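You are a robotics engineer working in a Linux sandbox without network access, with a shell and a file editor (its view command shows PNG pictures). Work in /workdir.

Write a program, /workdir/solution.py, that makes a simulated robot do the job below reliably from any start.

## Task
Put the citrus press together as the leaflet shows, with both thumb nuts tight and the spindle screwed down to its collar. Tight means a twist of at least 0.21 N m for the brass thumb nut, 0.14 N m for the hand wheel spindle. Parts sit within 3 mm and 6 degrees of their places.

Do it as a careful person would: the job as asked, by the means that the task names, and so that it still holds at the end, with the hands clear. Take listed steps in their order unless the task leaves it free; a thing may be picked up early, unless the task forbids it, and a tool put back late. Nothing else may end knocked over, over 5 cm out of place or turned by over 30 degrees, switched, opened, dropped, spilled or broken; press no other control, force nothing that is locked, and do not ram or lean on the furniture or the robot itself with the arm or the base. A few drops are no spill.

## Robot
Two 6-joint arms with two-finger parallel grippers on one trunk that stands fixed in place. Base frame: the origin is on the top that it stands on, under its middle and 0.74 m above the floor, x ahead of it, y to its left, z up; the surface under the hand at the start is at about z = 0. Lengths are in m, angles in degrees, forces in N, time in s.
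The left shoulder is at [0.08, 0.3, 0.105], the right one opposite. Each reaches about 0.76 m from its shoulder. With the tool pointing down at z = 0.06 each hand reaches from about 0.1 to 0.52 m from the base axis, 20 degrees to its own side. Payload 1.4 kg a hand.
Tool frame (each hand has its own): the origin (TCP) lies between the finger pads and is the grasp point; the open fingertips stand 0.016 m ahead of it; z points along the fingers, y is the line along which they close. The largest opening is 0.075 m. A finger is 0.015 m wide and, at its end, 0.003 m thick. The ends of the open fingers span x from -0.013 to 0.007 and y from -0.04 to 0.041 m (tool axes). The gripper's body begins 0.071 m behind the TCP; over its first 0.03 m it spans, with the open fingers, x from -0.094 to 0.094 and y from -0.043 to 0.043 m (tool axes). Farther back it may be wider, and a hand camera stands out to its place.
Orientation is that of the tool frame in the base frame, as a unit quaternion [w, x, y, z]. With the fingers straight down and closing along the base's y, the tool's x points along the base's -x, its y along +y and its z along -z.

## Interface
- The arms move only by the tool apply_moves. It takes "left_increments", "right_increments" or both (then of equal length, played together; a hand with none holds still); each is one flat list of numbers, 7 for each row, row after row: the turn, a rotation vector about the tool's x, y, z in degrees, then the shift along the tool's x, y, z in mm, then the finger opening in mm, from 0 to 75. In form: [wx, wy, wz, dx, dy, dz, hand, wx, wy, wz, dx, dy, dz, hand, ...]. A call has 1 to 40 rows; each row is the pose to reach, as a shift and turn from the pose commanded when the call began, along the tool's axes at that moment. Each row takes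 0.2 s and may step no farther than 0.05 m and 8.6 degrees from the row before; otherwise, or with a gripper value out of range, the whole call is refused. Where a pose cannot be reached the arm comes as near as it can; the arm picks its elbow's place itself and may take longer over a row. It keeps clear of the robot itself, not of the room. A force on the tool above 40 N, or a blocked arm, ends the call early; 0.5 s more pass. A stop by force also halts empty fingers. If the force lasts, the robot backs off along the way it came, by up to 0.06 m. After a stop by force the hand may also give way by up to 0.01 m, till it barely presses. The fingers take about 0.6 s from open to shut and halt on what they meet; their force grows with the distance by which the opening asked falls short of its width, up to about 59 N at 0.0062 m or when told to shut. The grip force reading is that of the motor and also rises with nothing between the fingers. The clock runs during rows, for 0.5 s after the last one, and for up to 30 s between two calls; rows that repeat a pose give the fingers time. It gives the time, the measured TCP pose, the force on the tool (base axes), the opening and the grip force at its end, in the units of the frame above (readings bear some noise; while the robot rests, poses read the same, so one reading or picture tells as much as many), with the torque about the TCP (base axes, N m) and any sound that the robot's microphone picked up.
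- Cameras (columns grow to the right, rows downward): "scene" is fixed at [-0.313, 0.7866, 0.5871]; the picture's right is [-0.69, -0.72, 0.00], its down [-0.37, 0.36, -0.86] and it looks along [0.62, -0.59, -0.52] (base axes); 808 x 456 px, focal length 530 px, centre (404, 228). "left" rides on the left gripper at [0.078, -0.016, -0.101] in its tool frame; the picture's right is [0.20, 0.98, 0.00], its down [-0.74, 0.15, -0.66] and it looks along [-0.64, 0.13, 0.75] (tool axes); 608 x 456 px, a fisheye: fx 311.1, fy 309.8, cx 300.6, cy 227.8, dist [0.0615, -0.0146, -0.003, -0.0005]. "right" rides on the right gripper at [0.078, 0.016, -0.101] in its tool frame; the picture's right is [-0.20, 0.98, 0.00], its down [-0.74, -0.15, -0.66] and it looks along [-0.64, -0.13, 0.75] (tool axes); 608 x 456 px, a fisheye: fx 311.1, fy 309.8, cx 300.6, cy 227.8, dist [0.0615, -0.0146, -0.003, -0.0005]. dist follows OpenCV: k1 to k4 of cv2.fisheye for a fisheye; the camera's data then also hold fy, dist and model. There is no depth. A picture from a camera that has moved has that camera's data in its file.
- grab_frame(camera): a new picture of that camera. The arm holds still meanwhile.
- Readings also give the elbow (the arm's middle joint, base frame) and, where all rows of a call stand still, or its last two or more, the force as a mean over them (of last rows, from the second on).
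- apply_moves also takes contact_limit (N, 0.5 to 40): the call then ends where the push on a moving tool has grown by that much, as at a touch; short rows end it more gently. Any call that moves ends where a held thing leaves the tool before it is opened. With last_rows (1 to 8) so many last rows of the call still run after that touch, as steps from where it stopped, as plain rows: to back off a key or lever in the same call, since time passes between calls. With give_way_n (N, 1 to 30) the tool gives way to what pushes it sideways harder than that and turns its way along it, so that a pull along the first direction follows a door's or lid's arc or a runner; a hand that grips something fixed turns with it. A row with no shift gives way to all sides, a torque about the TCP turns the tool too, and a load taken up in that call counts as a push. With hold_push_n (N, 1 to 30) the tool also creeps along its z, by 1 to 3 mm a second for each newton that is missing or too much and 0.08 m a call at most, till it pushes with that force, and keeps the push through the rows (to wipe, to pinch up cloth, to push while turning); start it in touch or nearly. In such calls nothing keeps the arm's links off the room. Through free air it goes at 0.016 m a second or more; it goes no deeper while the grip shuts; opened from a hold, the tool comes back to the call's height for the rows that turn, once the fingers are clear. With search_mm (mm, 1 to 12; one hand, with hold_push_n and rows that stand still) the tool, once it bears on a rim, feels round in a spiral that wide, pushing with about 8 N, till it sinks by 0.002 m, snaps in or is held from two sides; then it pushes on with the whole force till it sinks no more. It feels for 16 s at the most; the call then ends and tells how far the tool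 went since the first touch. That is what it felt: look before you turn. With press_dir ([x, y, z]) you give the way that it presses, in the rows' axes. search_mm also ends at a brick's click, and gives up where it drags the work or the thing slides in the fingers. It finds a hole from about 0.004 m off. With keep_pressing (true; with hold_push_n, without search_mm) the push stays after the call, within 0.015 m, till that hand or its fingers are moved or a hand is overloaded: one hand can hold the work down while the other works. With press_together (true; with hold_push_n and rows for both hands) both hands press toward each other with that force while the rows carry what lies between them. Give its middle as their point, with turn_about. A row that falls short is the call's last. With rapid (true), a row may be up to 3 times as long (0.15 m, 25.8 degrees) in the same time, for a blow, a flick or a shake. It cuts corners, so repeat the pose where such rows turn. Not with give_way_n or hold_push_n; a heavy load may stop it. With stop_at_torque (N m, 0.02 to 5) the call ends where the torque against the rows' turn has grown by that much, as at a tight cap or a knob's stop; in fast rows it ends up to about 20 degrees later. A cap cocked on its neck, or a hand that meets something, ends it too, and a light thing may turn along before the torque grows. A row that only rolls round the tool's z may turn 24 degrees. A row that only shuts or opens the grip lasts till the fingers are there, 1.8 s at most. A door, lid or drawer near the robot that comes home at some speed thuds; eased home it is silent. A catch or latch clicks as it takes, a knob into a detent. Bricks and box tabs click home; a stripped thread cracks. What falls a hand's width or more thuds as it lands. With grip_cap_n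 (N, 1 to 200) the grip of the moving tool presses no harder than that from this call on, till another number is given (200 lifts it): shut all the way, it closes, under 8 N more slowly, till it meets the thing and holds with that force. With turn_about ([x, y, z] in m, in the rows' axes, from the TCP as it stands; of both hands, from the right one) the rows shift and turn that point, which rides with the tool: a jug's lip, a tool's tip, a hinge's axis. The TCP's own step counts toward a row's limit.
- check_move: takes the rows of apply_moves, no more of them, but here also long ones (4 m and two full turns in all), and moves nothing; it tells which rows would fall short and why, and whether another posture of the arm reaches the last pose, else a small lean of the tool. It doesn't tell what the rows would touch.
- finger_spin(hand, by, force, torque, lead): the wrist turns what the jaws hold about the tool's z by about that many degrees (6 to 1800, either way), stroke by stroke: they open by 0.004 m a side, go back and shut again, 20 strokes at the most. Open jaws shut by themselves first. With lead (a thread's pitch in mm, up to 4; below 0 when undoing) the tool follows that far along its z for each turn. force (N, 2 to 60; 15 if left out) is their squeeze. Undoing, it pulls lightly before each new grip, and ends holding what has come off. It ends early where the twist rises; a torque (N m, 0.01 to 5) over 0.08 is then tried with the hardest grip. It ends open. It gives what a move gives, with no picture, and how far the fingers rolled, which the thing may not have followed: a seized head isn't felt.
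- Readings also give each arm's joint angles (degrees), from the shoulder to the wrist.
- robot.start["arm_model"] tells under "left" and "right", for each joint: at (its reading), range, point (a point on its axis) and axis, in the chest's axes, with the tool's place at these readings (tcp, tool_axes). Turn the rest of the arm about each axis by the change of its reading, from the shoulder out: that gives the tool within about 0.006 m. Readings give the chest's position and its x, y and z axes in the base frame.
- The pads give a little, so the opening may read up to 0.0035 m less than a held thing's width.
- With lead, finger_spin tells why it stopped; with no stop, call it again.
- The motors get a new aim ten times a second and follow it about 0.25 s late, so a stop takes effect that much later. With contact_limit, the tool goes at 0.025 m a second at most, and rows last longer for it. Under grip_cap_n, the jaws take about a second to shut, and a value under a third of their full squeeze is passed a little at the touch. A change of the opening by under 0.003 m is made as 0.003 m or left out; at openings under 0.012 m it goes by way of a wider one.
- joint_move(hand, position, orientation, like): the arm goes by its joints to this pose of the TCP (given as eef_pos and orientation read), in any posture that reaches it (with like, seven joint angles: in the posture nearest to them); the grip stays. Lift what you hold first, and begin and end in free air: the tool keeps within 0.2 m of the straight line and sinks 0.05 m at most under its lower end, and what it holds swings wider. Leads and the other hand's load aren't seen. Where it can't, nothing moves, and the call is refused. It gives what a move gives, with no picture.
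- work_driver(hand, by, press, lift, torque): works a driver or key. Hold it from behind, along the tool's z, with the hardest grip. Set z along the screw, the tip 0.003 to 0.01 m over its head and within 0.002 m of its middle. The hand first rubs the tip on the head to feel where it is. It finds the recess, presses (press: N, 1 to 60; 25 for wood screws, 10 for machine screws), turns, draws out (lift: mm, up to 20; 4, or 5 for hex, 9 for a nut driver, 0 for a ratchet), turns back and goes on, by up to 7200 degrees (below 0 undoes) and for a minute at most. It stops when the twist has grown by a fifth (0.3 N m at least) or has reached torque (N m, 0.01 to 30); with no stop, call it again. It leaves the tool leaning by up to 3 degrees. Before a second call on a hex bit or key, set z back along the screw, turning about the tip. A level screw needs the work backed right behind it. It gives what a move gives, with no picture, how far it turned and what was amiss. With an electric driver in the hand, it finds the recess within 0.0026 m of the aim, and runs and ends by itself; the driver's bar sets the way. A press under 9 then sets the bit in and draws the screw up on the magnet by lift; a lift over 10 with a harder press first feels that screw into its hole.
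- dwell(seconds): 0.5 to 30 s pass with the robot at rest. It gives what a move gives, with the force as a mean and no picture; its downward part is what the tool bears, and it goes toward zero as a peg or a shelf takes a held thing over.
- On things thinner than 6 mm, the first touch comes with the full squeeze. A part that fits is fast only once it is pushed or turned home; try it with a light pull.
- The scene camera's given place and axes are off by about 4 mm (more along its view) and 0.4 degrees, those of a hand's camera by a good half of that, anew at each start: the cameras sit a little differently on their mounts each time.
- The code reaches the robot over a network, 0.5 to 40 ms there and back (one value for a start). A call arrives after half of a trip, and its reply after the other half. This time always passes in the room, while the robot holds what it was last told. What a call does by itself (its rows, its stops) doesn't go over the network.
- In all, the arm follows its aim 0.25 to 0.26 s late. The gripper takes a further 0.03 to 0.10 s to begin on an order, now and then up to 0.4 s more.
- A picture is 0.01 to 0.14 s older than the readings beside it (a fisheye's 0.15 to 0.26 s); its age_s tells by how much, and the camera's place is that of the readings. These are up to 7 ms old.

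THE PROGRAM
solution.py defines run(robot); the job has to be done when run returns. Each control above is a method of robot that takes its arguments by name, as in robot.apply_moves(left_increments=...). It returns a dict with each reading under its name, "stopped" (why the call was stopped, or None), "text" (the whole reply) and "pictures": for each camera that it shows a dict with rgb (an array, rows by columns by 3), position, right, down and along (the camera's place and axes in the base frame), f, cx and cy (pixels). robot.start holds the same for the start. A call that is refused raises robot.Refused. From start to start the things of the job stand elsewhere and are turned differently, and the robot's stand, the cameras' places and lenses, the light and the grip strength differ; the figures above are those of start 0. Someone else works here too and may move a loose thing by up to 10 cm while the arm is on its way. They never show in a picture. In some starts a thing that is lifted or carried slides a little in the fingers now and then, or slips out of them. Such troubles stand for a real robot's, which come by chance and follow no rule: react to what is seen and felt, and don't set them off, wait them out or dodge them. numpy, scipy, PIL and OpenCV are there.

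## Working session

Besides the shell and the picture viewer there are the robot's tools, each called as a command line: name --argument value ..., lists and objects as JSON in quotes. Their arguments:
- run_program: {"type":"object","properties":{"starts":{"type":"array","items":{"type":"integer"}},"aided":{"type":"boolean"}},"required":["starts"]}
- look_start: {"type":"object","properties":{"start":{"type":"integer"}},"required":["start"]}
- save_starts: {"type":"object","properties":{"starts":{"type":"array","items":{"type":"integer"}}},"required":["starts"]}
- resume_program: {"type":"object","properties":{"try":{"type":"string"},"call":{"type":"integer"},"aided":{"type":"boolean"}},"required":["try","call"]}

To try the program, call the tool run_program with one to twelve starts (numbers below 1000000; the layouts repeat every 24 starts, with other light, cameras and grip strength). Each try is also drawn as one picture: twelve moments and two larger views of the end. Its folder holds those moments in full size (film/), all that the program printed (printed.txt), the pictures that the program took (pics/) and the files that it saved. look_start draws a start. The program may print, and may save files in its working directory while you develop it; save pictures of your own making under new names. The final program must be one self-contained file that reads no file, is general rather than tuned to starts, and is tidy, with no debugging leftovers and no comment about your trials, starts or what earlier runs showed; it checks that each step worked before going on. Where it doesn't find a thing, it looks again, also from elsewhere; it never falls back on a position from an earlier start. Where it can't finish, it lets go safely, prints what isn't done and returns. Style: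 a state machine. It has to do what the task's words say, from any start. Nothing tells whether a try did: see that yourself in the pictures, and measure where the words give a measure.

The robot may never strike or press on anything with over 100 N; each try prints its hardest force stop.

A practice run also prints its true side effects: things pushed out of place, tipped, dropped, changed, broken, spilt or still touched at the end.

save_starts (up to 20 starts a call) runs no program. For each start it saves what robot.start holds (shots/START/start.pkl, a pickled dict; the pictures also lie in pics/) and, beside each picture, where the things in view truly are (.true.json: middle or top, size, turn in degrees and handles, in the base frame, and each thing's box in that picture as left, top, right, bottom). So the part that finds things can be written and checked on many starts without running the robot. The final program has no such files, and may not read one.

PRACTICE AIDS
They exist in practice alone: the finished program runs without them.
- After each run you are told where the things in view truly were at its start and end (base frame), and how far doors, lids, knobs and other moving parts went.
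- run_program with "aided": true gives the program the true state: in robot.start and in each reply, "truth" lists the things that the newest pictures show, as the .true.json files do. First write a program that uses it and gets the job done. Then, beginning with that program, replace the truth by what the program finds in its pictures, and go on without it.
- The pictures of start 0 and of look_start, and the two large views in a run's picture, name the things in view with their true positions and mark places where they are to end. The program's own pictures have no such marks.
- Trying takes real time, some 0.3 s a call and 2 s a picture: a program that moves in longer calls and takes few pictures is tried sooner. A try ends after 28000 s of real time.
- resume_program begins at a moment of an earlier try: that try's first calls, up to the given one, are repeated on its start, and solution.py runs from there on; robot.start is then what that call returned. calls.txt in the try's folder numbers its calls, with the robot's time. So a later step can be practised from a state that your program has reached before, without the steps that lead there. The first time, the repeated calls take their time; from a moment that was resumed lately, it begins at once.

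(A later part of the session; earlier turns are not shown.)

```bash
cd /workdir; sed -n 330,640p src/90_job.py
```

```text
                rig.glide(arm, [self.tool_for(height)], 3 if self.height() - height < 30 else 8, push=min(radius, 1))
            dbg('  sink', height, 'radius', radius, '->', round(self.height(), 2), (thing.world() - self.goal().world)[:2, 3])
            if not self.holding():
                raise Setback(f'the {thing.name} is not in the hand')
            if self.height() < height + (max(slack, 2) if radius else 2):
                return
        raise Setback(f'the {thing.name} does not go down')

    def lower(self):
        """Lower the part through each of its narrows, and then onto its seat or its thread."""
        errand, step = self.errand, self.steps[0]
        entered = np.array(step.narrows) - step.seat[Z, 3] - 5
        for height in entered[entered > 4]:
            self.sink(height)
        if step.thread:
            return self.start_thread
        if not step.loose:
            self.sink(0, min(entered[-1], 10))
            return self.release
        self.sink(4)
        if not errand.watched:
            self.see_load()
        self.rig.settle(errand.arm, self.tool_for(2), carry(errand.thing.pose, [(0, 0, 0)]), 0.6)
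        dbg('  hover', (errand.thing.world() - self.goal().world)[:3, 3])
        if self.height() > 3.5:
            self.sink(0, 4)
        return self.release

    def release(self):
        errand, rig, scene = self.errand, self.rig, self.scene
        arm, thing, goal = errand.arm, errand.thing, self.goal()
        free = (1, 1, 0) if self.steps[0].loose else (0, 0, goal.threaded)
        world = shift(*(thing.world() - goal.world)[:3, 3] * free) @ goal.world @ errand.turned
        rig.open(arm, gape(errand.hold.width))
        arm.load = None
        if goal.holder:
            scene.put(thing, world, goal.holder, [0.7, 0.7, 0.2 * bool(thing.kind.period), 0.7, 0.7, 0.7])
            scene.loosen(scene.base, [0, 0, 0.05, 0.15, 0.15, 0])
        else:
            scene.put(thing, world, None, [0.02, 0.02, 2, 2, 2, 0.5])
        self.withdraw(arm, thing)
        return self.choose if errand.spot else self.check

    def withdraw(self, arm, thing):
        """Take the open hand straight up off a part, and on to where it has room."""
        if arm.opening < gape(self.errand.hold.width) - 4:
            raise Setback(f'the {arm.name} hand has not let go of the {thing.name}')
        tool, planner = arm.tool(), self.planner
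        top = load_balls(thing, thing.world())[:, Z].max()
        lifted = shift(z=np.arange(6, max(top + 28 - tool[Z, 3], 19), 6)) @ tool
        for _ in range(2):
            gaps = planner.clearance(arm, arm.solve(lifted), arm.opening, ignore=[thing])
            for pose in lifted[np.minimum.accumulate(gaps) > np.clip(gaps[0] - 2, -10, 0)][::-1]:
                lane = planner.lane(arm, pose, arm.opening, alone=False)
                if lane is not None:
                    self.rig.glide(arm, [pose] + lane, 12)
                    return
            self.rig.park(self.scene.other(arm))
        self.rig.glide(arm, [tool @ shift(z=-40)], 10)

    # --- threads ---

    def swing(self, start, end, lift=0.0, pace=8.0, **manner):
        """Swing the hand round the thread, between two angles clockwise of where its strokes begin.

        Returns whether the twist ended the swing.
        """
        errand, pitch = self.errand, self.steps[0].thread.pitch
        arm, shares = errand.arm, easing(int(abs(end - start) / pace + 0.99) or 1)
        heights = self.height() - pitch * shares * max(end - start, 0) / 360
        heights = np.maximum(heights, 0) + lift * np.minimum(1, 5 * np.minimum(shares, 1 - shares))
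        poses = shift(z=heights) @ self.seat().world @ errand.turned @ turn(Z, -start - shares * (end - start))
        cut = self.rig.lead(arm, poses @ (self.present_hold() if arm.load else errand.hold).tool, **manner) or ''
        if cut and 'the torque grew' not in cut and 'left the tool' not in cut:
            raise Setback(f'the {arm.name} arm was stopped ({cut})')
        return 'the torque grew' in cut

    def swung(self):
        """How far clockwise of the strokes' beginning the hand is."""
        errand = self.errand
        return -twist_of(errand.arm.tool() @ inverse(self.seat().world @ errand.turned @ errand.hold.tool))[Z]

    def stroke_start(self):
        errand = self.errand
        return shift(z=max(self.height(), 0)) @ self.seat().world @ errand.turned @ errand.hold.tool

    def swing_back(self):
        """Open the fingers, and take them back round the part to where a stroke begins."""
        errand, opening = self.errand, gape(self.errand.hold.width + SWING_ROOM)
        for _ in range(3):
            if self.swung() > 6 or errand.arm.opening < opening - 4:
                self.swing(self.swung(), 0, lift=2 * (self.swung() > 6), grip=opening)
        if self.rig.settle(errand.arm, self.stroke_start(), [(0, 0, 9)], 2, 1.2) > 4.5:
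            raise Setback(f'the fingers do not come to rest round the {errand.thing.name}')

    def start_thread(self):
        """Push the part onto its thread and give it a first turn."""
        errand = self.errand
        for _ in range(4):
            height = self.height()
            self.rig.glide(errand.arm, [self.tool_for(height - 1)], 3, push=3)
            dbg('  push', round(self.height(), 2))
            if self.height() > height - 1.5:
                break
        self.swing(0, errand.span, pace=5, push=3)
        dbg('  started', errand.span, round(self.height(), 2))
        return self.release

    def take_up(self):
        """Put the hand that can swing farthest round a part that sits on its thread."""
        errand, seat = self.errand, self.seat()
        plan = self.planner.best_swing(errand.thing, seat)
        if not plan:
            self.planner.shunned = []
            raise Setback(f'no hand can turn the {errand.thing.name}')
        errand.arm, errand.hold, tools, spans = plan
        index = self.approach(errand.hold, tools, spans - spans.max() + 20, min(self.height() + 20, seat.rise))
        errand.span = spans[index]
        dbg('  swing', errand.arm.name, 'tilt %.0f' % angle_between(errand.hold.tool[:3, 2], -np.eye(3)[2]), errand.span)
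        self.see_thread()
        self.rig.glide(errand.arm, [self.stroke_start()], 6, grip=gape(errand.hold.width + SWING_ROOM))
        self.swing_back()
        return self.screw

    def see_thread(self):
        """Measure how far down its thread the part is."""
        thing = self.errand.thing
        self.scene.put(thing, shift(z=self.height()) @ self.seat().world, self.scene.base, [0.3, 0.3, 0, 0.3, 0.3, 0.2])
        if self.observe(self.errand.arm, thing, (1, 1, 0, 0, 0, 6)) is False:
            raise Setback(f'the {thing.name} does not show on its thread')

    def screw(self):
        """Run the part down stroke by stroke, and see that it sinks."""
        errand, pitch = self.errand, self.steps[0].thread.pitch
        arm, thing, advance = errand.arm, errand.thing, pitch * errand.span / 360
        pushes, stalls, misses = 0 if errand.attempts else 2, 0, 0
        while stalls < 4:
            height = self.height()
            needed = max(int((height + 0.3) / advance) + 1, 3 if errand.attempts or stalls else 1)
            for stroke in range(min(needed, 5)):
                push = 1.5 * (1 + stalls) * (stroke < pushes)
                self.swing(0, errand.span, push=push, grip=0, grip_cap_n=RUNNING_GRIP + 3 * push)
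                dbg('  stroke %.1f' % self.height(), 'open %.1f' % arm.opening, 'swung %.0f' % self.swung(), 'Tz %.2f' % self.twist())
                if arm.opening > errand.hold.width - 6:
                    thing.pose = shift(z=-np.clip(pitch * self.swung() / 360, 0, max(self.height(), 0))) @ thing.pose
                elif (misses := misses + 1) > 2:
                    raise Setback(f'the fingers do not hold the {thing.name}')
                self.swing_back()
            self.see_thread()
            dbg('  height %.2f' % self.height(), 'of %.2f' % (height - min(needed, 5) * advance), tr(thing.name))
            stalled = height - self.height() < 0.4 * min(needed, 5) * advance
            if self.height() < 2.5 and (needed <= 5 or stalled):
                return self.tighten
            pushes, stalls = (5, stalls + 1) if stalled else (0, 0)
        raise Setback(f'the {thing.name} does not go down its thread')

    def twist(self):
        """The torque (N m) about the thread that the hand reads."""
        arm = self.errand.arm
        return (arm.torque + np.cross((arm.tool() - self.seat().world)[:3, 3] / 1000, arm.force))[Z]

    def tighten(self):
        """Turn the part slowly with a firm grip, till its twist is felt in two strokes running."""
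        errand, thread = self.errand, self.steps[0].thread
        span, manner, firm = min(errand.span, 45), dict(pace=2, push=0, relax=False), []
        self.swing(0, span, **manner)
        friction = self.twist()
        self.swing_back()
        while len(firm) < 2 or firm[-1] != firm[-2] and len(firm) < 6:
            self.rig.shut(errand.arm, thread.grip)
            if errand.arm.opening < errand.hold.width - 6:
                raise Setback(f'the fingers have lost the {errand.thing.name}')
            stopped = self.swing(0, span, stop_at_torque=4 * thread.twist, **manner)
            firm.append(stopped or self.twist() - friction > max(thread.twist, FELT_TWIST))
            dbg('  tighten', stopped, 'swung %.0f' % self.swung(), 'Tz %.2f - %.2f' % (self.twist(), friction), 'grip', self.rig.robot.last[errand.arm.name + '_gripper_force'])
            self.swing_back()
            dbg('   ', tr(errand.thing.name) if self.rig.look(errand.arm) else '')
        errand.attempts += 1
        # A part that has stayed down through several rounds of strokes is as tight as the firm grip makes it.
        if not all(firm[-2:]) and errand.attempts < 4:
            return self.screw
        errand.thing.tight = True
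        self.withdraw(errand.arm, errand.thing)
        return self.check

    # --- checking and putting right ---

    def inspect(self, thing, world):
        """Look from two sides for a part at about that pose in the press. Returns whether it is there."""
        scene, before, sights = self.scene, (thing.pose, thing.holder), []
        scene.put(thing, world, scene.base, np.full(6, 0.2))
        points = carry(world, load_balls(thing, shift())[::3, :3])
        for arm in sorted(scene.arms, key=lambda arm: length((arm.tool() - world)[:3, 3])) * 2:
            q = self.planner.viewpoint(arm, points, (140, 280), sights, (8, 45), [thing])
            if q is not None and self.rig.travel(arm, q, OPEN):
                if self.observe(arm, thing, self.seat_spread(0.2 if sights else 1)):
                    sights.append(world[:3, 3] - (arm.tool() @ arm.mount)[:3, 3])
            if len(sights) == 2:
                break
        if not sights:
            thing.pose, thing.holder = before
        return bool(sights)

    def seat_spread(self, share=1.0):
        """How far off its seat a part may have come to rest."""
        step = self.steps[0]
        return share * np.array([2, 4, 1, 2, 2, 8] if step.kind.period else [2, 2, 0, 4, 4, 12 if step.thread else 6])

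    def sits(self):
        """Whether the part is on its seat or, if it is yet to be tightened, on its thread."""
        thing, step = self.errand.thing, self.steps[0]
        points = carry(inverse(step.seat) @ thing.pose, self.key_points())
        rise, aside = points[:, Z].max(), length(points.mean(0)[:2])
        dbg('  sits rise %.1f aside %.1f' % (rise, aside), 'tilt %.1f' % angle_between(thing.pose[:3, Z], np.eye(3)[Z]), tr(thing.name, 0.03))
        highest = 2.5 if not step.thread else 3 if thing.tight else step.narrows[0] - step.seat[Z, 3]
        return -6 < rise < highest and aside < (2.3 + 0.4 * self.setbacks if step.loose else 5.5)

    def check(self):
        """See that the part sits as it should; if it does not, the step is done again."""
        errand, scene, step = self.errand, self.scene, self.steps[0]
        thing, world = errand.thing, errand.thing.world()
        arms = scene.arms if errand.watched else [errand.arm] if errand.arm else []
        found = False
        for arm in sorted(arms, key=lambda arm: arm is errand.arm):
            found = self.observe(arm, thing, self.seat_spread(0.2 if found else 1)) or found
        if arms and not (found and self.sits()) and not self.inspect(thing, world):
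            thing.dropped, thing.tight = True, False
            return self.lose([thing])
        if not self.sits():
            thing.tight = False
            raise Setback(f'the {thing.name} does not sit as it should')
        if thing.tight or not step.thread:
            thing.fitted, self.planner.shunned, self.setbacks = True, [], 0
            self.steps.pop(0)
        return self.choose

    def recover(self):
        """After a setback: get the hand free, and see what has become of the part."""
        errand, rig = self.errand, self.rig
        if not self.scene.wall_found:
            return self.find_base if self.setbacks < SETBACKS else None
        if not errand or not errand.arm:
            return self.choose
        arm, thing = errand.arm, errand.thing
        errand.watched = False
        rig.park(self.scene.other(arm))
        if arm.load and self.holding():
            return self.retreat
        if self.failed != 'check':
            self.shun()
        dropped, arm.load = arm.load, None
        if dropped:
            self.scene.put(thing, thing.world(), None, np.zeros(6))
        rig.open(arm, max(arm.opening, gape(errand.hold.width)))
        if self.failed != 'check' and length((arm.tool() - thing.world())[:3, 3]) < thing.kind.shape.size + 60:
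            self.withdraw(arm, thing)
        thing.dropped, self.errand = thing.dropped or bool(dropped), None
        return self.lose([thing]) if dropped else self.choose

    def shun(self):
        if self.errand.target is not None:
            self.planner.shunned.append((self.errand.arm, self.errand.target))

    def retreat(self):
        """With the part still in the hand: let it go where it is safe, or else lift it clear for a new attempt."""
        errand = self.errand
        arm, lift = errand.arm, errand.clear - errand.thing.world()[Z, 3]
        errand.attempts += 1
        if errand.attempts > 1 or self.failed == 'grasp':
            self.shun()
        if errand.thing.kind is BOARD:
            errand.spot = Place(errand.thing.world())
            return self.release
        if self.failed == 'grasp':
            errand.spot, errand.turned = errand.start, shift()
            return self.set_down
        if self.failed in ('start_thread', 'release') or self.failed == 'retreat' and lift > ENTRY + 3:
            return self.release
        if self.failed == 'lower':  # it was not where it was thought to be
            self.scene.loosen(errand.thing, SLIDE, arm.tool() @ shift(z=9))
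            errand.thing.agreement = 1.0
        if lift > 0 and self.failed != 'retreat':
            self.rig.glide(arm, [shift(z=lift) @ arm.tool()], 8)
        again = errand.attempts < (2 if self.failed == 'deliver' else 3) and self.setbacks < SETBACKS
        return self.deliver if again and not errand.spot else self.set_aside

    def set_aside(self):
        """Pick a spot on the table for a part that the hand cannot fit as it holds it."""
        errand = self.errand
        hold = Hold(inverse(errand.grasped), errand.hold.width, 0)
        for spot in [*self.planner.spots(errand.thing), errand.start]:
            (tools,), (ease,) = self.planner.placings(errand.arm, errand.thing, spot, [hold])
            if spot is errand.start or any(self.planner.accesses(errand.arm, errand.thing, hold, tools, ease - 20, spot.rise)):
                errand.spot = spot
                return self.deliver

    def finish(self):
        for arm in self.scene.arms:
            self.rig.park(arm)


def run(robot):
    job = Job(robot)
    job.run(job.get_up)
```

```bash
cd /workdir; cat src/70_rig.py src/80_lookout.py; cat dev/feas.py dev/lays.py
```

```text
# ---------------------------------------------------------------------------------------------
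# Moving and looking
# ---------------------------------------------------------------------------------------------
MAX_ROWS = 40


def row_lengths(tools):
    """The steps between tool poses, as shares of the longest row that is used."""
    steps = twist_of(inverse(tools[:-1]) @ tools[1:])
    return np.maximum(length(steps[:, :3]) / 7.5, length(steps[:, 3:]) / 42)


def easing(count):
    """Shares of a way for about so many rows, with a gentle end."""
    shares = np.arange(1, count + 1) / count
    return np.r_[shares[:-1], 1 - 0.4 / count, 1 - 0.12 / count, 1] if count > 1 else shares


class Rig:
    def __init__(self, robot, scene, planner):
        self.robot, self.scene, self.planner = robot, scene, planner

    def play(self, arm, aims, grip=None, **options):
        """Send rows of joint aims (as the robot reckons them), with one opening for all or one for each.

        Returns why they were cut short, if they were.
        """
        grips = np.broadcast_to(arm.grip if grip is None else np.clip(grip, 0, OPEN), len(aims))
        aims = np.vstack([arm.aim, aims])
        pieces = np.ceil(row_lengths(arm.drawn_tool(aims)) / 1.11).clip(1).astype(int)
        aims = np.vstack([np.linspace(a, b, count + 1)[1:] for a, b, count in zip(aims, aims[1:], pieces)])
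        grips, arm.grip = np.repeat(grips, pieces), float(grips[-1])
        for first in range(0, len(aims), MAX_ROWS):
            batch = aims[first:first + MAX_ROWS]
            rows = twist_of(inverse(arm.drawn_tool(arm.aim)) @ arm.drawn_tool(batch))
            rows = np.c_[rows, grips[first:first + MAX_ROWS]]
            try:
                reply = self.robot.apply_moves(**{arm.name + '_increments': rows.round(4).ravel().tolist()}, **options)
            except self.robot.Refused as refusal:
                raise Setback(f'the move was refused ({refusal})') from None
            for each in self.scene.arms:
                each.take(reply)
            self.scene.moved(arm, arm.read)
            short = next((f'{key}: {reply[key]}' for key in reply if 'out of reach' in key), None)
            if reply['stopped']:  # a stop sets both arms' aims to their readings
                for each in self.scene.arms:
                    each.aim = each.read.copy()
                return reply['stopped']
            if short:  # the aim stays at the last row that could be reached
                passed = np.vstack([arm.aim, batch])
                misses = np.abs(passed - arm.read).max(1)
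                arm.aim = arm.read.copy() if misses.min() > 1.3 else passed[misses.argmin()]
                return short
            arm.aim = batch[-1]
        return None

    def must_play(self, arm, aims, grip=None, **options):
        cut = self.play(arm, aims, grip, **options)
        if cut:
            raise Setback(f'the {arm.name} arm was stopped ({cut})')

    def follow(self, arm, stops, grip=None):
        """Go through postures on straight joint moves, easing in and out of each."""
        aims, here = [], arm.aim
        arm.leads -= arm.leads.mean(0) / 2  # what was learnt in one posture holds but partly for the next
        for stop in stops:
            line = np.linspace(here, arm.reading_for(stop) + arm.bias(stop), 60)
            steps = np.maximum(row_lengths(arm.drawn_tool(line)), np.abs(line[1] - line[0]).max() / 9) + 1e-6
            covered = np.r_[0, np.cumsum(steps)]
            count = int(np.ceil(covered[-1] + 1.2))
            speeds = np.minimum(1, 0.4 * np.minimum(np.arange(count) + 1, count - np.arange(count)))
            shares = np.interp(np.cumsum(speeds) / speeds.sum() * covered[-1], covered, np.linspace(0, 1, len(line)))
            aims.append(here + shares[:, None] * (line[-1] - here))
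            here = line[-1]
        self.must_play(arm, np.vstack(aims + [here]), grip)

    def travel(self, arm, goal, grip=None):
        """Take an arm to a posture, if there is a free way. Returns whether there is."""
        stops = self.planner.route(arm, goal)
        if stops:
            self.follow(arm, stops, grip)
        return bool(stops)

    def rise(self, arm):
        """Lift a hand straight up out of whatever is round it, tilting it no more than it must."""
        tool, stops = arm.tool(), []
        out = turn(Z, heading(tool[:3, 3] - arm.foot[:3, 3]))
        tools = out @ turn(Y, -np.arange(0.0, 50)) @ inverse(out) @ tool
        for height in np.arange(tool[Z, 3] + 25, TALLEST + 65, 25):
            tools[:, :3, 3] = [*tool[:2, 3], height]
            q = arm.solve(tools)
            stops.append(q[np.argmax(arm.leeway(q) > 2)])
        self.must_play(arm, arm.reading_for(np.array(stops)))
        self.follow(arm, [HIGH + [arm.q[0], 0, 0, 0, 0, 0]])

    def park(self, arm):
        """Take an arm out of the other's way: aside or, where that is not known to be free, drawn in."""
        for parked in (arm.aside, HIGH + [35 * arm.side, 0, 0, 0, 0, 0]):
            if np.abs(arm.q - parked).max() < 8:
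                return
            if self.planner.clearance(arm, parked, OPEN)[0] > 5 and self.travel(arm, parked):
                return
        print(f'The {arm.name} arm finds no free way to draw in.')

    def slide(self, arm, tools, pace=10.0, **manner):
        """Move the tool on straight lines through poses, by `pace` mm a row; the manner is that of `lead`."""
        path = [arm.tool()]
        for index, tool in enumerate(tools):
            start, way = path[-1], twist_of(inverse(path[-1]) @ tool)
            count = int(np.ceil(max(length(way[3:]) / pace, length(way[:3]) / min(0.7 * pace, 7), 0.1)))
            shares = easing(count) if index == len(tools) - 1 else np.arange(1, count + 1) / count
            path += list(start @ twisted(shares[:, None] * way))
        return self.lead(arm, np.array(path[1:]), **manner)

    def lead(self, arm, tools, push=None, grip=None, relax=True, **options):
        """Go through tool poses, one a row, with each joint aimed ahead by its friction.

        A new opening is taken up before the move. With a push (N, downward) the tool is taken to
        touch something; without, the joints' leads are corrected by how well they arrive.
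        """
        q = arm.solve(tools)
        if (arm.leeway(q) < -1.5).any():
            raise Setback(f'the {arm.name} arm cannot reach there')
        reads, bias = np.vstack([arm.read, arm.reading_for(q)]), arm.bias(q[-1])
        reached, ways = arm.read, [np.zeros(6)]
        for read in reads[1:]:
            moving = np.abs(read - reached) > 0.035
            ways.append(np.where(moving, np.sign(read - reached), ways[-1]))
            reached = np.where(moving, read, reached)
        aims = reads[1:] + bias + np.array(ways[1:]) * (arm.leads[1] - arm.leads[0]) / 2
        aims = np.vstack([aims, aims[-1], reads[-1] + bias if relax else aims[-1]])
        if push:
            aims += push * arm.yielding(q[-1]) * np.minimum(np.arange(1, len(aims) + 1) / 3, 1)[:, None]
        if grip is not None:
            aims = np.vstack([np.tile(arm.read + bias, (3, 1)), aims])
            grip = np.r_[arm.grip, np.full(len(aims) - 1, grip)]
        cut = self.play(arm, np.clip(aims, *(arm.limits + [-1.5, 1.5]).T), grip, **options)
        if push is None and not cut:
            change = np.clip(0.7 * (reads[-1] - arm.read), -0.3, 0.3) * np.abs(ways[-1])
            arm.leads += change * (0.6 + 0.4 * ways[-1] * [[-1], [1]])
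            middle, half = arm.leads.mean(0), np.clip((arm.leads[1] - arm.leads[0]) / 2, 0.4 * FRICTION, 1.8 * FRICTION)
            arm.leads = np.clip(middle, -2.5, 2.5) + half * [[-1], [1]]
        return cut

    def glide(self, arm, tools, pace=14.0, **manner):
        """Slide, where nothing should stop the arm."""
        cut = self.slide(arm, tools, pace, **manner) if len(tools) else None
        if cut:
            raise Setback(f'the {arm.name} arm was stopped ({cut})')

    def settle(self, arm, tool, points, tolerance, upright=0.4):
        """Nudge the tool till some points (in its axes) are where that pose has them; height counts by `upright`.

        Returns by how much they still miss.
        """
        for nudges in range(6):
            miss = length((carry(arm.tool(), points) - carry(tool, points)) * [1, 1, upright]).max()
            if miss < tolerance * (1 + 0.15 * nudges) or nudges == 5:
                return miss
            self.glide(arm, [tool], 5)

    def shut(self, arm, force):
        self.must_play(arm, [arm.aim] * 3, 0, grip_cap_n=force)

    def open(self, arm, opening):
        """Take the strain off the arm, then open the fingers."""
        if self.play(arm, [arm.read + arm.leads.mean(0)] * 4, [arm.grip, arm.grip, opening, opening]):
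            self.play(arm, [arm.aim] * 3, opening)

    def look(self, arm):
        picture = self.robot.grab_frame(camera=arm.name)['pictures'][arm.name]
        return View(arm, self.scene.other(arm), picture['rgb'])


class Lookout:
    """Finds things on the table, with both hands' cameras."""

    def __init__(self, scene, planner, rig):
        self.scene, self.planner, self.rig = scene, planner, rig
        xy = np.stack(np.meshgrid(np.arange(-190, 800, 35), np.arange(-700, 740, 35)), -1).reshape(-1, 2)
        self.points = np.c_[xy, np.full(len(xy), 12.0)]
        self.begin()

    def begin(self, near=None):
        """Start a new search with no pictures, above all round a place."""
        self.views, self.near = [], near

    def wanted(self):
        """How much a further picture of each point of the table is wanted."""
        scene, points = self.scene, self.points
        reach = np.min([length(points - arm.foot[:3, 3]) for arm in scene.arms], 0)
        wanted = np.clip((720 - reach) / 120, 0, 1) * scene.free(points[:, :2])
        if self.near is None:
            wanted *= 0.25 + np.exp(-(length((points - [320, 50, 0]) * [1, 0.65, 0]) / 350) ** 2)
        else:
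            wanted *= 0.03 + np.exp(-(length((points - self.near)[:, :2]) / 130) ** 2)
        return wanted * np.exp(-sum(self.planner.sight_lines(view, points) for view in self.views) / 0.6)

    def sweep(self, arms, count):
        """Take so many pictures with each arm."""
        for arm in arms:
            self.rig.park(self.scene.other(arm))
            wanted = self.wanted()
            for _ in range(count):
                q = self.planner.vantage(arm, self.points, wanted)
                if q is not None and self.visit(arm, q):
                    wanted *= np.exp(-self.planner.sight_lines(self.views[-1], self.points) / 0.6)

    def visit(self, arm, q):
        arrived = self.rig.travel(arm, q, OPEN)
        if arrived:
            self.views.append(self.rig.look(arm))
        return arrived

    def study_base(self, arms, count):
        """Calibrate the arms by pictures of the base, from postures unlike those so far."""
        base = self.scene.base
        for arm in arms:
            self.rig.park(self.scene.other(arm))
            for _ in range(count):
                points = carry(base.world(), [(x, y, z) for x in (-80, 80) for y, z in ((-55, 16), (55, 16), (0, 130))])
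                so_far = np.array([view.read for view in self.views if view.arm is arm] or [arm.read])
                q = self.planner.viewpoint(arm, points, (270, 430), elevations=(30, 80), subjects=[base], unlike=so_far)
                if q is not None and self.visit(arm, q):
                    self.scene.calibrate(self.views[-1:])

    def missing(self):
        return [thing for thing in self.scene.things if thing.pose is None]

    def recognise(self, overhead):
        """Look for the missing things in the pictures so far."""
        scene = self.scene
        board, = scene.all(BOARD)
        for thing in self.missing():
            if thing.kind is SLEEVE and board.pose is not None:
                pegs = [peg for peg in board.world() @ PEGS if all(
                    length(other.world()[:3, 3] - peg[:3, 3]) > 20 for other in scene.known() if other.kind is SLEEVE)]
                if scene.try_out(thing, [(0.2, peg, [1, 1, 0.02, 2, 2, 0.5]) for peg in pegs], self.views):
                    continue
            scene.detect(thing, overhead)


exec(open('/workdir/dev/lays.py').read())
for s in map(int,sys.argv[1:]):
    sc,pl=scene_of(s);out=[];t0=time.time()
    for a in sc.arms: a.read=a.aim=a.reading_for(a.aside)
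    for n,step in enumerate(STEPS):
        c=[t for t in sc.all(step.kind) if not t.fitted];goal=seat_of(sc,step);th=c[0]
        r=pl.fetch({t:Place(t.world()) for t in c},goal)
        if not r and n>7:
            d=pl.drag(th);out.append('DRAG' if d else 'NODRAG')
            if d: sc.all(BOARD)[0].pose=d[2].world;r=pl.fetch({t:Place(t.world()) for t in c},goal)
        if r:
            th,arm,hold,spot=r;e=max(x[2][1].max() for x in pl.takings(th,Place(th.world())) if x[0] is arm and x[1] is hold)
            if n>7 or spot or e<22 or pl.link_margin<0: out.append('%s:%s%d/%.0f%s%s'%(th.name[:3],arm.name[0],tilt_of(hold),e,'+RELAY' if spot else '','!' if pl.link_margin<0 else ''))
        else: out.append(th.name.upper()+':NONE')
        if step.thread:
            b=pl.best_swing(th,goal);out.append('(%s%d %d)'%(b[0].name[0],tilt_of(b[1]),b[3].max()) if b else '(NOSWING)')
        sc.put(th,goal.world,sc.base,[0]*6);th.fitted=True
    print(s,round(time.time()-t0)," ".join(out),flush=True)
exec(open('/workdir/dev/st.py').read())
LAY=pickle.load(open('/workdir/dev/layouts.pkl','rb'))
def scene_of(s,upto=0):
    T,sp=LAY[s];sc=Scene(start_of(s));seed(sc,T);lf=sc.things[1];turned=abs(heading(lf.pose[:3,1]))>25
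    a=np.radians(-45 if turned else 0);n=np.array([np.cos(a),np.sin(a),0]);sc.walls=np.array([[*n,n@lf.pose[:3,3]+106]]);sc.wall_found=True
    t=[t for t in T if 'spindle' in t['name']][0];h=heading(sp[:3,Z]) if s!=14 else 170
    P=turn(Z,h)@(SPINDLE.rests[0] if t['tilt']<76 else shift(z=13.5)@turn(Y,81));P[:2,3]+=np.array(t['centre'][:2])*1000-carry(P,[SPINDLE.shape.middle])[0,:2];sc.all(SPINDLE)[0].pose=P
    pl=Planner(sc);pl.floor=CRUISE
    for a in sc.arms: a.read=a.aim=a.reading_for(HIGH+[35*a.side,0,0,0,0,0])
    for step in STEPS[:upto]:
        th=[t for t in sc.all(step.kind) if not t.fitted][0];sc.put(th,sc.base.pose@step.seat,sc.base,[0]*6);th.fitted=True
    return sc,pl
def seat_of(sc,step): return Place(sc.base.pose@step.seat,step.narrows[0]-step.seat[2,3]+7,sc.base,step.thread is not None)
def tilt_of(h): return int(round(angle_between(h.tool[:3,2],-np.eye(3)[2])))
```

```bash
cd /workdir; cat src/50_scene.py; cat dev/det.py
```

```text
# ---------------------------------------------------------------------------------------------
# The scene: where everything is, and how well that is known
# ---------------------------------------------------------------------------------------------
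@dataclass(eq=False)
class Thing:
    """A part. Its pose is relative to its holder: the table (None), an arm's tool or another thing."""
    kind: Kind
    slot: slice
    pose: np.ndarray = None
    holder: object = None
    fitted: bool = False  # it has its place in the press
    tight: bool = False  # it has been tightened on its thread
    dropped: bool = False  # it may lie any way up
    agreement: float = 0.0  # how well its outline met the picture when it was last found

    @property
    def name(self):
        return self.kind.name

    @property
    def rests(self):
        return [*self.kind.rests, *self.kind.tumbles * self.dropped]

    @property
    def holds(self):
        return [*self.kind.holds, *self.kind.rescues * self.dropped]

    def world(self):
        if self.holder is None:
            return self.pose
        return (self.holder.tool() if isinstance(self.holder, Arm) else self.holder.world()) @ self.pose


@dataclass
class Sighting:
    """What one picture says on the twist of a thing against the camera."""
    twist: np.ndarray
    information: np.ndarray
    pull: np.ndarray
    agreement: float
    count: int


FEW_POINTS = 14
SILL = 90.0  # a sill or the like may stand out of the wall by nearly this much


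class Scene:
    def __init__(self, start):
        size = len(CALIBRATION)
        self.arms = [Arm('left', start, 0), Arm('right', start, size)]
        kinds = (BASE, LEAFLET, BOARD, YOKE, SIEVE, CONE, NUT, NUT, SLEEVE, SLEEVE, SPINDLE, CRADLE, FUNNEL, CUP, DOME)
        self.things = [Thing(kind, slice(2 * size + 6 * i, 2 * size + 6 * i + 6)) for i, kind in enumerate(kinds)]
        self.base = self.things[0]
        self.covariance = np.diag(np.r_[CALIBRATION_SPREAD, CALIBRATION_SPREAD, np.zeros(6 * len(kinds))] ** 2)
        self.last_read = {arm: arm.read for arm in self.arms}
        chest = 1000 * np.array(start['chest position'])
        foot = Shape(Lathe([(0, 0), (58, 0), (58, 8), (48, 8), (48, 150), (0, 150)]), box((-37, 37), (-101, 101), (0, 12)))
        mast = Shape(Lathe([(0, 0), (56, 0), (56, 110), (0, 110)]),
                     Block([(x + lean, y, z) for x in (-35, 35) for y in (-35, 35) for lean, z in ((0, 100), (-160, 700))]))
        self.fixtures = [(foot, arm.foot) for arm in self.arms] + [(mast, shift(*chest[:2]))]
        # Until the wall is found, it may stand anywhere beyond the room that the arms take up at the start.
        normals = turn(Z, np.arange(0, 360, 15))[:, :3, X]
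        taken = [(normals @ centres[0].T + radii).max(1) for centres, radii in (arm.balls(arm.q, OPEN) for arm in self.arms)]
        taken += [normals @ arm.foot[:3, 3] + 255 for arm in self.arms]
        self.walls, self.wall_found = np.c_[normals, np.max(taken, 0) + SILL], False

    def other(self, arm):
        return self.arms[arm is self.arms[0]]

    def all(self, kind):
        return [thing for thing in self.things if thing.kind is kind]

    def known(self):
        return [thing for thing in self.things if thing.pose is not None]

    def tall_things(self):
        return [thing for thing in self.known() if thing.kind is LEAFLET]

    # --- the filter ---

    def arm_slopes(self, arm, read, lag, camera=False):
        """How the tool or the camera moves (as a twist in the base frame) with the filter's state."""
        links = link_poses(arm.root, read + arm.joint_error(read, lag))
        slopes = np.zeros((6, len(self.covariance)))
        slopes[:, arm.slot] = np.hstack([joint_twists(links) * term for term in arm.error_terms(read, lag)]
                                        + [adjoint(arm.root @ shift(z=-105)), adjoint(links[-1] @ arm.mount) * camera])
        return slopes

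    def slopes(self, thing):
        """The same for a thing, or for whatever may hold one."""
        if thing is None:
            return np.zeros((6, len(self.covariance)))
        if isinstance(thing, Arm):
            return self.arm_slopes(thing, thing.read, thing.aim - thing.read)
        slopes = self.slopes(thing.holder)
        slopes[:, thing.slot] = adjoint(thing.world())
        return slopes

    def moved(self, arm, read):
        """The passing errors of an arm's joints are forgotten as the joints move."""
        change = np.abs(read - self.last_read[arm])
        self.last_read[arm] = read
        kept = np.exp(-change / 12 - 0.15 * np.tanh(change / 0.3))
        cells = np.arange(arm.slot.start, arm.slot.stop)[PASSING]
        arm.calibration[PASSING] *= kept
        self.covariance[cells] *= kept[:, None]
        self.covariance[:, cells] *= kept
        self.covariance[cells, cells] += (1 - kept ** 2) * CALIBRATION_SPREAD[PASSING] ** 2

    def put(self, thing, world, holder, spread, frame=None):
        """Take a thing to be at a pose from now on, forgetting what was known before."""
        thing.holder, thing.pose = holder, shift()
        thing.pose = inverse(thing.world()) @ world
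        self.covariance[thing.slot] = self.covariance[:, thing.slot] = 0
        self.loosen(thing, spread, frame)

    def loosen(self, thing, spread, frame=None):
        """Allow for a twist of that spread, in the given frame or else upright at the thing's middle."""
        world = thing.world()
        if frame is None:
            frame = shift(*carry(world, [thing.kind.shape.middle * [1, 1, 0.3]])[0])
        root = adjoint(inverse(world) @ frame) * spread
        self.covariance[thing.slot, thing.slot] += root @ root.T

    def doubt(self, thing, point, against):
        """Covariance (3 x 3, base frame) of a point of a thing against another thing or a tool."""
        lever = adjoint(shift(*-carry(thing.world(), [point])[0]))[3:]
        slopes = lever @ (self.slopes(thing) - self.slopes(against))
        return slopes @ self.covariance @ slopes.T

    def relative_slopes(self, view, thing):
        return adjoint(inverse(thing.world())) @ (self.slopes(thing) - self.arm_slopes(view.arm, view.read, view.lag, True))

    def absorb(self, slopes, information, pull):
        """The Kalman update for a measurement in information form."""
        shared = self.covariance @ slopes.T
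        gain = shared @ np.linalg.inv(np.eye(len(pull)) + information @ slopes @ shared)
        change = gain @ pull
        self.covariance -= gain @ information @ shared.T
        self.covariance = (self.covariance + self.covariance.T) / 2
        for arm in self.arms:
            arm.calibration += change[arm.slot]
        for thing in self.known():
            thing.pose = thing.pose @ twisted(change[thing.slot])

    # --- fitting outlines ---

    def hidden(self, view, points, things):
        eye, hidden = view.camera()[:3, 3], view.screened(points)
        for shape, pose in self.fixtures + [(thing.kind.shape, thing.world()) for thing in things]:
            hidden |= shape.hides(carry(inverse(pose), [eye])[0], carry(inverse(pose), points))
        return hidden

    def visible_edges(self, view, thing, world):
        """The edge points (in its own axes) that a thing at that pose would show in the view."""
        shape, relative = thing.kind.shape, inverse(view.camera()) @ world
        middle = carry(relative, [shape.middle])[0]
        if angle_between(middle, np.eye(3)[Z]) > 60 + np.degrees(shape.size / length(middle)) or length(middle) > 800:
            return np.zeros((2, 0, 3))
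        eye = inverse(relative)[:3, 3]
        points, directions = shape.edges(eye, np.clip(length(middle) / 75, max(1.5, shape.size / 45), 12))
        shown = view.lens.covers(view.lens.pixels(carry(relative, points))) & (length(np.cross(unit(points - eye), directions)) > 0.25)
        shown[shown] = ~shape.hides(eye, points[shown])
        others = [other for other in self.known() if other is not thing]
        shown[shown] = ~self.hidden(view, carry(world, points[shown]), others)
        return points[shown], directions[shown]

    def sight(self, view, thing):
        """Fit a thing's outline to a picture, within what is known of its pose. None if too little shows."""
        world = thing.world()
        relative = inverse(view.camera()) @ world
        points, directions = self.visible_edges(view, thing, world)
        if len(points) < FEW_POINTS:
            return None
        slopes = self.relative_slopes(view, thing)
        prior = slopes @ self.covariance @ slopes.T + 1e-6 * np.eye(6)
        outline, twist = Outline(view, relative, points, directions), np.zeros(6)
        doubt = outline.doubt(prior)
        if doubt > 1.5:
            twist = outline.search(prior)
        for spreads in ((2.5, 2, 1.5), (1.5, 1.2, 1), (1, 0.8, 0.7, 0.7))[0 if doubt > 8 else 1 if doubt > 1.5 else 2:]:
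            if twist.any():
                points, directions = self.visible_edges(view, thing, world @ twisted(twist))
                if len(points) < FEW_POINTS:
                    return None
                outline = Outline(view, relative @ twisted(twist), points, directions)
            outline.find_edges(round(2 * spreads[0]) + 2)
            start = twist
            for spread in spreads:
                information, pull = outline.match(twist - start, spread)
                pull = pull + information @ start
                twist = np.linalg.solve(information + np.linalg.inv(prior), pull)
        # The edges of one picture err together: by a shift, by their scale and by a slight turn.
        eye, middle = inverse(relative)[:3, 3], points.mean(0)
        pixel = length(middle - eye) / view.lens.focal[0]
        share = pixel / np.sqrt((length(points - middle) ** 2).mean())
        facing = Rotation.align_vectors([middle - eye], [[0, 0, 1]])[0].as_matrix()
        common = adjoint(pose_of(facing, middle)) * [15 * share, 15 * share, 6 * share, 0.15 * pixel, 0.15 * pixel,
                                                     0.25 * share * length(middle - eye)]
        weaken = np.linalg.inv(np.eye(6) + information @ common @ common.T)
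        return Sighting(twist, weaken @ information, weaken @ pull, outline.agreement.mean(), len(points))

    def measure(self, view, things=None):
        """Update the scene from a picture. Returns the sighting of each thing that should show in it."""
        self.moved(view.arm, view.read)
        sightings = {}
        for thing in self.known() if things is None else things:
            sighting = self.sight(view, thing)
            if sighting:
                sightings[thing] = sighting
                if sighting.agreement > thing.kind.agreement and thing.kind is not LEAFLET:
                    self.absorb(self.relative_slopes(view, thing), sighting.information, sighting.pull)
        self.moved(view.arm, view.arm.read)
        return sightings

    def refit(self, view, thing, spreads, frame=None, least=None):
        """Measure a thing that may have shifted by a little, or else by up to about one of the growing spreads.

        Returns whether it was found, or None if too little of it shows.
        """
        before, fits, least = self.state(), [], least or thing.kind.agreement
        first, *wider = np.asarray(spreads, float)
        for spread, penalty in [(0.1 * first, 0), (0.4 * first, 0.015), (first, 0.035)] + [(each, 0.07) for each in wider]:
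            self.loosen(thing, spread, frame)
            sighting = self.measure(view, [thing]).get(thing)
            if sighting:
                fits.append((sighting.agreement - penalty, sighting.agreement, self.state()))
            self.restore(before)
            if not sighting or sighting.agreement > max(0.5, thing.agreement - 0.04):
                break
        if not fits:
            return None
        merit, agreement, state = max(fits, key=lambda fit: fit[0])
        if merit < least:
            return False
        self.restore(state)
        thing.agreement = agreement
        return True

    # --- finding things ---

    def state(self):
        return (self.covariance.copy(), dict(self.last_read), [arm.calibration.copy() for arm in self.arms],
                [(thing.pose, thing.holder) for thing in self.things])

    def restore(self, state):
        covariance, last_read, calibrations, poses = state
        self.covariance, self.last_read = covariance.copy(), dict(last_read)
        for arm, calibration in zip(self.arms, calibrations):
            arm.calibration = calibration.copy()
        for thing, (pose, holder) in zip(self.things, poses):
            thing.pose, thing.holder = pose, holder

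    def best_views(self, views, thing, count):
        """The views that show the most of a thing from the nearest."""
        world, worth = thing.world(), []
        for view in views:
            points, _ = self.visible_edges(view, thing, world)
            worth.append(len(points) / length(view.camera()[:3, 3] - world[:3, 3]) * (len(points) >= FEW_POINTS))
        return [views[i] for i in np.argsort(worth)[::-1][:count] if worth[i]]

    def try_out(self, thing, guesses, views, holder=None):
        """Fit a thing to several views from each guess (merit, pose, spread). Keep the best, if it is good."""
        before, best, best_score = self.state(), None, thing.kind.agreement
        for merit, pose, spread in guesses:
            self.put(thing, pose, holder, spread)
            chosen = self.best_views(views, thing, 4)
            for view in chosen[:2]:
                self.measure(view, [thing])
            scores = [sighting.agreement for view in chosen[::-1] for sighting in self.measure(view, [thing]).values()]
            score = np.sum(scores) / (len(scores) + 0.3) + 0.5 * (merit - 0.2)
            if score > best_score:
                best, best_score = self.state(), score
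            self.restore(before)
        if best:
            self.restore(best)
            thing.agreement = best_score
        return best is not None

    def free(self, xy):
        """Whether the middle of a further thing could be at these places on the table."""
        points = np.c_[xy, np.full(len(xy), 10)]
        taken = (points @ self.walls[:, :3].T > self.walls[:, 3] - 25).any(1) & self.wall_found
        taken |= np.min([length(points - arm.foot[:3, 3]) for arm in self.arms], 0) > 800
        for shape, pose in self.fixtures + [(thing.kind.shape, thing.world()) for thing in self.known()]:
            inside = carry(inverse(pose), points)
            taken |= ((inside > shape.low - [10, 10, 0]) & (inside < shape.high + 10)).all(1) & (shape.gap(inside) < 35)
        return ~taken

    def detect(self, thing, overhead):
        """Look for a thing on the table where nothing else is. Returns whether it was found."""
        thing.pose, thing.holder, guesses = None, None, []
        for rest in thing.rests:
            spread = [0.02, 0.02, 3 if thing.kind.period else 0.02, 3, 3, 0.1] if rest[Z, Z] > 0.99 else [0.7, 0.7, 4, 3, 3, 0.4]
            guesses += [(merit, pose, spread) for merit, pose in overhead.candidates(thing.kind, rest, self.free)]
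        guesses.sort(key=lambda guess: -guess[0])
        guesses = [guess for guess in guesses[:4 + 4 * thing.dropped] if guess[0] > 0.6 * guesses[0][0]]
        return self.try_out(thing, guesses, overhead.views)

    def detect_base(self, views):
        """Find the base in a single picture, as the arms' pictures do not agree before it has calibrated them."""
        guesses = [(*guess, view) for view in views
                   for guess in Overhead(self, [view]).candidates(BASE, shift(), self.free, 1)]
        before = self.state()
        for _, pose, view in sorted(guesses, key=lambda guess: -guess[0])[:3]:
            self.put(self.base, pose, None, [0.02, 0.02, 20, 100, 100, 0.1])
            ray = unit(carry(inverse(pose), [view.camera()[:3, 3]])[0])
            information = np.diag([0, 0, 1, 1, 1, 1]) / 25 - np.outer(np.r_[0, 0, 0, ray], np.r_[0, 0, 0, ray]) / 25
            self.absorb(self.relative_slopes(view, self.base), information, np.zeros(6))
            sighting = self.measure(view).get(self.base)
            if sighting and sighting.agreement > BASE.agreement + 0.1:
                self.calibrate([other for other in views if other is not view])
                return True
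            self.restore(before)
        return False

    def wall_behind(self, leaflet, overhead):
        """The plane of the wall: it stands behind the leaflet, and along the table's edges."""
        wall = overhead.straightest(leaflet.pose) @ shift(y=LEAFLET.shape.high[Y] + 10)
        return np.array([[*wall[:3, Y], wall[:3, Y] @ wall[:3, 3]]])

    def detect_wall(self, views):
        """Look for the leaflet and the wall. They count as found once further pictures show them where they were."""
        leaflet, = self.all(LEAFLET)
        before, leaflet.pose = leaflet.pose, None
        overhead = Overhead(self, views)
        if self.detect(leaflet, overhead):
            wall = self.wall_behind(leaflet, overhead)
            if min(wall[0, 3] - wall[0, :3] @ pose[:3, 3] for pose in [self.base.pose] + [arm.foot for arm in self.arms]) < 100:
                leaflet.pose = None
            elif before is not None and (np.abs(twist_of(inverse(before) @ leaflet.pose)) < [1, 1, 10, 40, 40, 5]).all():
                self.walls, self.wall_found = wall, True
        return self.wall_found

    def calibrate(self, views):
        """Measure the base in the views, in each turn taking the one that leaves the least room for a mistake."""
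        edges = {view: self.visible_edges(view, self.base, self.base.world()) for view in views}
        views = [view for view in views if len(edges[view][0]) > 5 * FEW_POINTS]

        def risk(view):
            slopes = self.relative_slopes(view, self.base)
            outline = Outline(view, inverse(view.camera()) @ self.base.world(), *edges[view])
            return (outline.doubt(slopes @ self.covariance @ slopes.T) + 2) / len(outline.pixels)

        while views:
            view = min(views, key=risk)
            views.remove(view)
            self.measure(view, [self.base])


exec(open('/workdir/dev/off.py').read())
def errs(sc,T):
    tb=true_pose([t for t in T if t['name']=='press base'][0]);d=sc.base.pose[:3,3]-tb[:3,3];out={}
    for th in sc.things:
        if th.pose is None: out[th]=None;continue
        c=carry(th.world(),[th.kind.shape.middle])[0]-d
        e=[c-np.array(t['centre'])*1000 for t in T if NAMES.get(t['name']) is th.kind]
        out[th]=min(e,key=length) if e else np.full(3,np.nan)
    return out
def short(th): return th.name[:4]
if __name__=='__main__':
  for run in sys.argv[1:]:
    sc,V,T,st=views_of(run);t=time.time()
    sc.detect_base(V[:16]);sc.calibrate(V[16:]);oh=Overhead(sc,V);sc.detect_wall(oh);oh=Overhead(sc,V)
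    for th in sc.things[2:]:
        if th.kind is SLEEVE:
            b=sc.things[2]
            if b.pose is not None: sc.try_out(th,[(0.2,b.pose@PEGS[sc.all(SLEEVE).index(th)],[1,1,0,2,2,.5])],V)
        else: sc.detect(th,oh)
    e=errs(sc,T)
    print(run,round(time.time()-t),heading(sc.walls[0,:3]).round(),' '.join(f"{short(th)}:{'NONE' if x is None else '%.2f/%.0f'%(th.agreement,length(x[:2]))}" for th,x in e.items()))
```

```bash
cd /workdir; cat dev/off.py; cat dev/st.py; ls runs | tail -30
```

```text
"""offline helpers: load the src library and replay recorded pictures"""
import pickle,glob,sys,time,numpy as np,cv2
sys.path.insert(0,'/workdir/dev')
for f in sorted(glob.glob('/workdir/src/*.py')): exec(compile(open(f).read(),f,'exec'))
np.set_printoptions(precision=2,linewidth=220,suppress=True)
NAMES={'press base':BASE,'steel juice cup':CUP,'yellow pulp sieve':SIEVE,'funnel cradle':CRADLE,'press funnel':FUNNEL,'orange reamer cone':CONE,'press dome':DOME,'green yoke':YOKE,'long black sleeve':SLEEVE,'hand wheel spindle':SPINDLE,'brass thumb nut':NUT,'beech peg board':BOARD,'leaflet':LEAFLET}
def true_pose(t):
    k=NAMES[t['name']];c=np.array(t['centre'])*1000
    return shift(*c)@turn(Z,t['yaw'])@turn(Y,t['tilt'])@shift(z=-t['size'][2]*500)
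def old_views(run,scene):
    import lib0
    L=pickle.load(open(f'/workdir/runs/{run}/log.pkl','rb'));V=[];arms={a.name:a for a in scene.arms}
    for e in L:
        if e[0]=='move':
            for a in scene.arms: a.take(e[4])
            arms[e[1]].aim=lib0.ik(e[1],e[2],e[3])
        if e[0]=='pic':
            p=dict(e[3]);p['rgb']=cv2.imdecode(p['png'],1)[:,:,::-1].copy();v=View(p,arms[e[1]],scene.other(arms[e[1]]));v.truth=e[5];v.tag=e[2];V.append(v)
    return V
def start_of(s): return pickle.load(open(f'/workdir/shots/{s}/start.pkl','rb'))
def overlay(scene,v,k=2,things=None,flip=True):
    im=cv2.resize((255*(v.rgb[:,:,::-1]/255.)**.75).astype(np.uint8),None,fx=k,fy=k,interpolation=cv2.INTER_CUBIC)
    for t in things or scene.known():
        w=t.world();P,_=scene.visible_edges(v,t,w)
        for u in v.lens.pixels(carry(inverse(v.camera())@w,P)):
            u=((u+.5)*k).astype(int);im[u[1]-(k>2):u[1]+1,u[0]-(k>2):u[0]+1]=(0,0,255) if t.kind.colour not in('orange',) else (255,0,0)
    return cv2.rotate(im,cv2.ROTATE_180) if flip else im
def grid(ims,n,path='/tmp/a.png'):
    h=max(i.shape[0] for i in ims);w=max(i.shape[1] for i in ims)
    ims=[cv2.copyMakeBorder(i,0,h-i.shape[0],0,w-i.shape[1],cv2.BORDER_CONSTANT) for i in ims]
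    while len(ims)%n: ims.append(np.zeros_like(ims[0]))
    cv2.imwrite(path,np.vstack([np.hstack(ims[i:i+n]) for i in range(0,len(ims),n)]))
def seed(scene,T,noise=0):
    used=set()
    for t in T:
        if t['name'] not in NAMES: continue
        th=[x for x in scene.all(NAMES[t['name']]) if x not in used][0];used.add(th)
        th.true=true_pose(t);scene.put(th,shift(*RANDOM.normal(size=2)*noise)@th.true,None,[.02,.02,3*bool(th.kind.period),3+noise,3+noise,.1] if th.kind is not SPINDLE else [2,2,3,3,3,1])
import zlib,io
_hk=open('/workdir/dev/hooks.py').read()
exec(_hk[:_hk.index('class _Robot')].replace("_G = globals()","_G = globals()\nclass _Robot: pass"))
def entries(run):
    with open(f'/workdir/runs/{run}/log.pkl','rb') as f:
        while 1:
            try: yield pickle.load(f)
            except EOFError: return
def snap(e,start):
    sc,v=_loads(zlib.decompress(e[2]));sc.fixtures=Scene(start).fixtures;v.rgb=cv2.imdecode(v.rgb,1);v.truth=e[3];return sc,v
def views_of(run):
    """fresh scene + all views of a run, bound to it"""
    V=[]
    for e in entries(run):
        if e[0]=='start': st=e[1];sc=Scene(st)
        if e[0]=='view':
            _,v=snap(e,st);v.arm=sc.arms[v.arm.side<0];v.lens=v.arm.lens;v.arm_balls=getattr(v,'arm_balls',None) or v.other_arm;V.append(v)
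    T={(t['name'],tuple(t['centre'])):t for t in st.get('truth',[])+[t for v in V for t in v.truth or []]}
    return sc,V,list(T.values()),st
def why(sc,arm,q,opening,ignore=(),load=()):
    c,r=arm.balls(q,opening,load);c=c[0];n0=len(load);out=[((c[:,2]-r)[30+n0:-4].min(),'floor',(c[:,2]-r)[30+n0:-4].argmin()+30+n0)]
    for n,(sh,p) in [('fix',f) for f in sc.fixtures]+[(t.name,(t.kind.shape,t.world())) for t in sc.known() if t not in ignore]:
        g=sh.gap(carry(inverse(p),c));g=(g-r)[:-4 if n=='fix' else None];out.append((g.min(),n,g.argmin()))
    g=(sc.walls[:,3]-c@sc.walls[:,:3].T).min(1)-r;g=np.minimum(g,6+14*g/SILL);out.append((g.min(),'wall',g.argmin()))
    out.append((2*arm.body_gap(q)[0]-15,'body',0))
    return [(round(g),n,int(i)-n0,c[i].round().astype(int).tolist()) for g,n,i in sorted(out)[:2]]
"""helpers: job snapshot at a state"""
exec(open('/workdir/dev/off.py').read())
def job_at(run,call,name=None):
    out=None
    for e in entries(run):
        if e[0]=='start': st=e[1]
        if e[0]=='state' and e[1]<=call and (name is None or e[2]==name): out=e
    job=_loads(zlib.decompress(out[3]));job.scene.fixtures=Scene(st).fixtures
    job.__dict__.setdefault('board_dragged', False); job.planner.__dict__.setdefault('link_margin', 5.)
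    job.steps=STEPS[len(STEPS)-len(job.steps):]
    print('at',out[1],out[2]);return job
def dbg(*a): print(*a)
def layout(sc):
    for t in sc.known(): w=t.world();print('  %-10s'%t.name,w[:3,3].round(),'yaw %.0f'%heading(w[:3,X] if w[2,2]>.7 else w[:3,Z]),'in' if t.holder else '')
    print('  wall',sc.walls if sc.wall_found else None,'feet',[a.foot[:3,3].round() for a in sc.arms])
017_start18
017_start19
017_start20
017_start21
017_start22
017_start23
018_start24
018_start25
018_start26
018_start27
018_start28
018_start29
018_start30
018_start31
018_start32
018_start33
018_start34
018_start41
019_start36
019_start37
019_start38
019_start39
019_start40
019_start42
019_start43
019_start44
019_start45
019_start46
019_start47
019_start59
```

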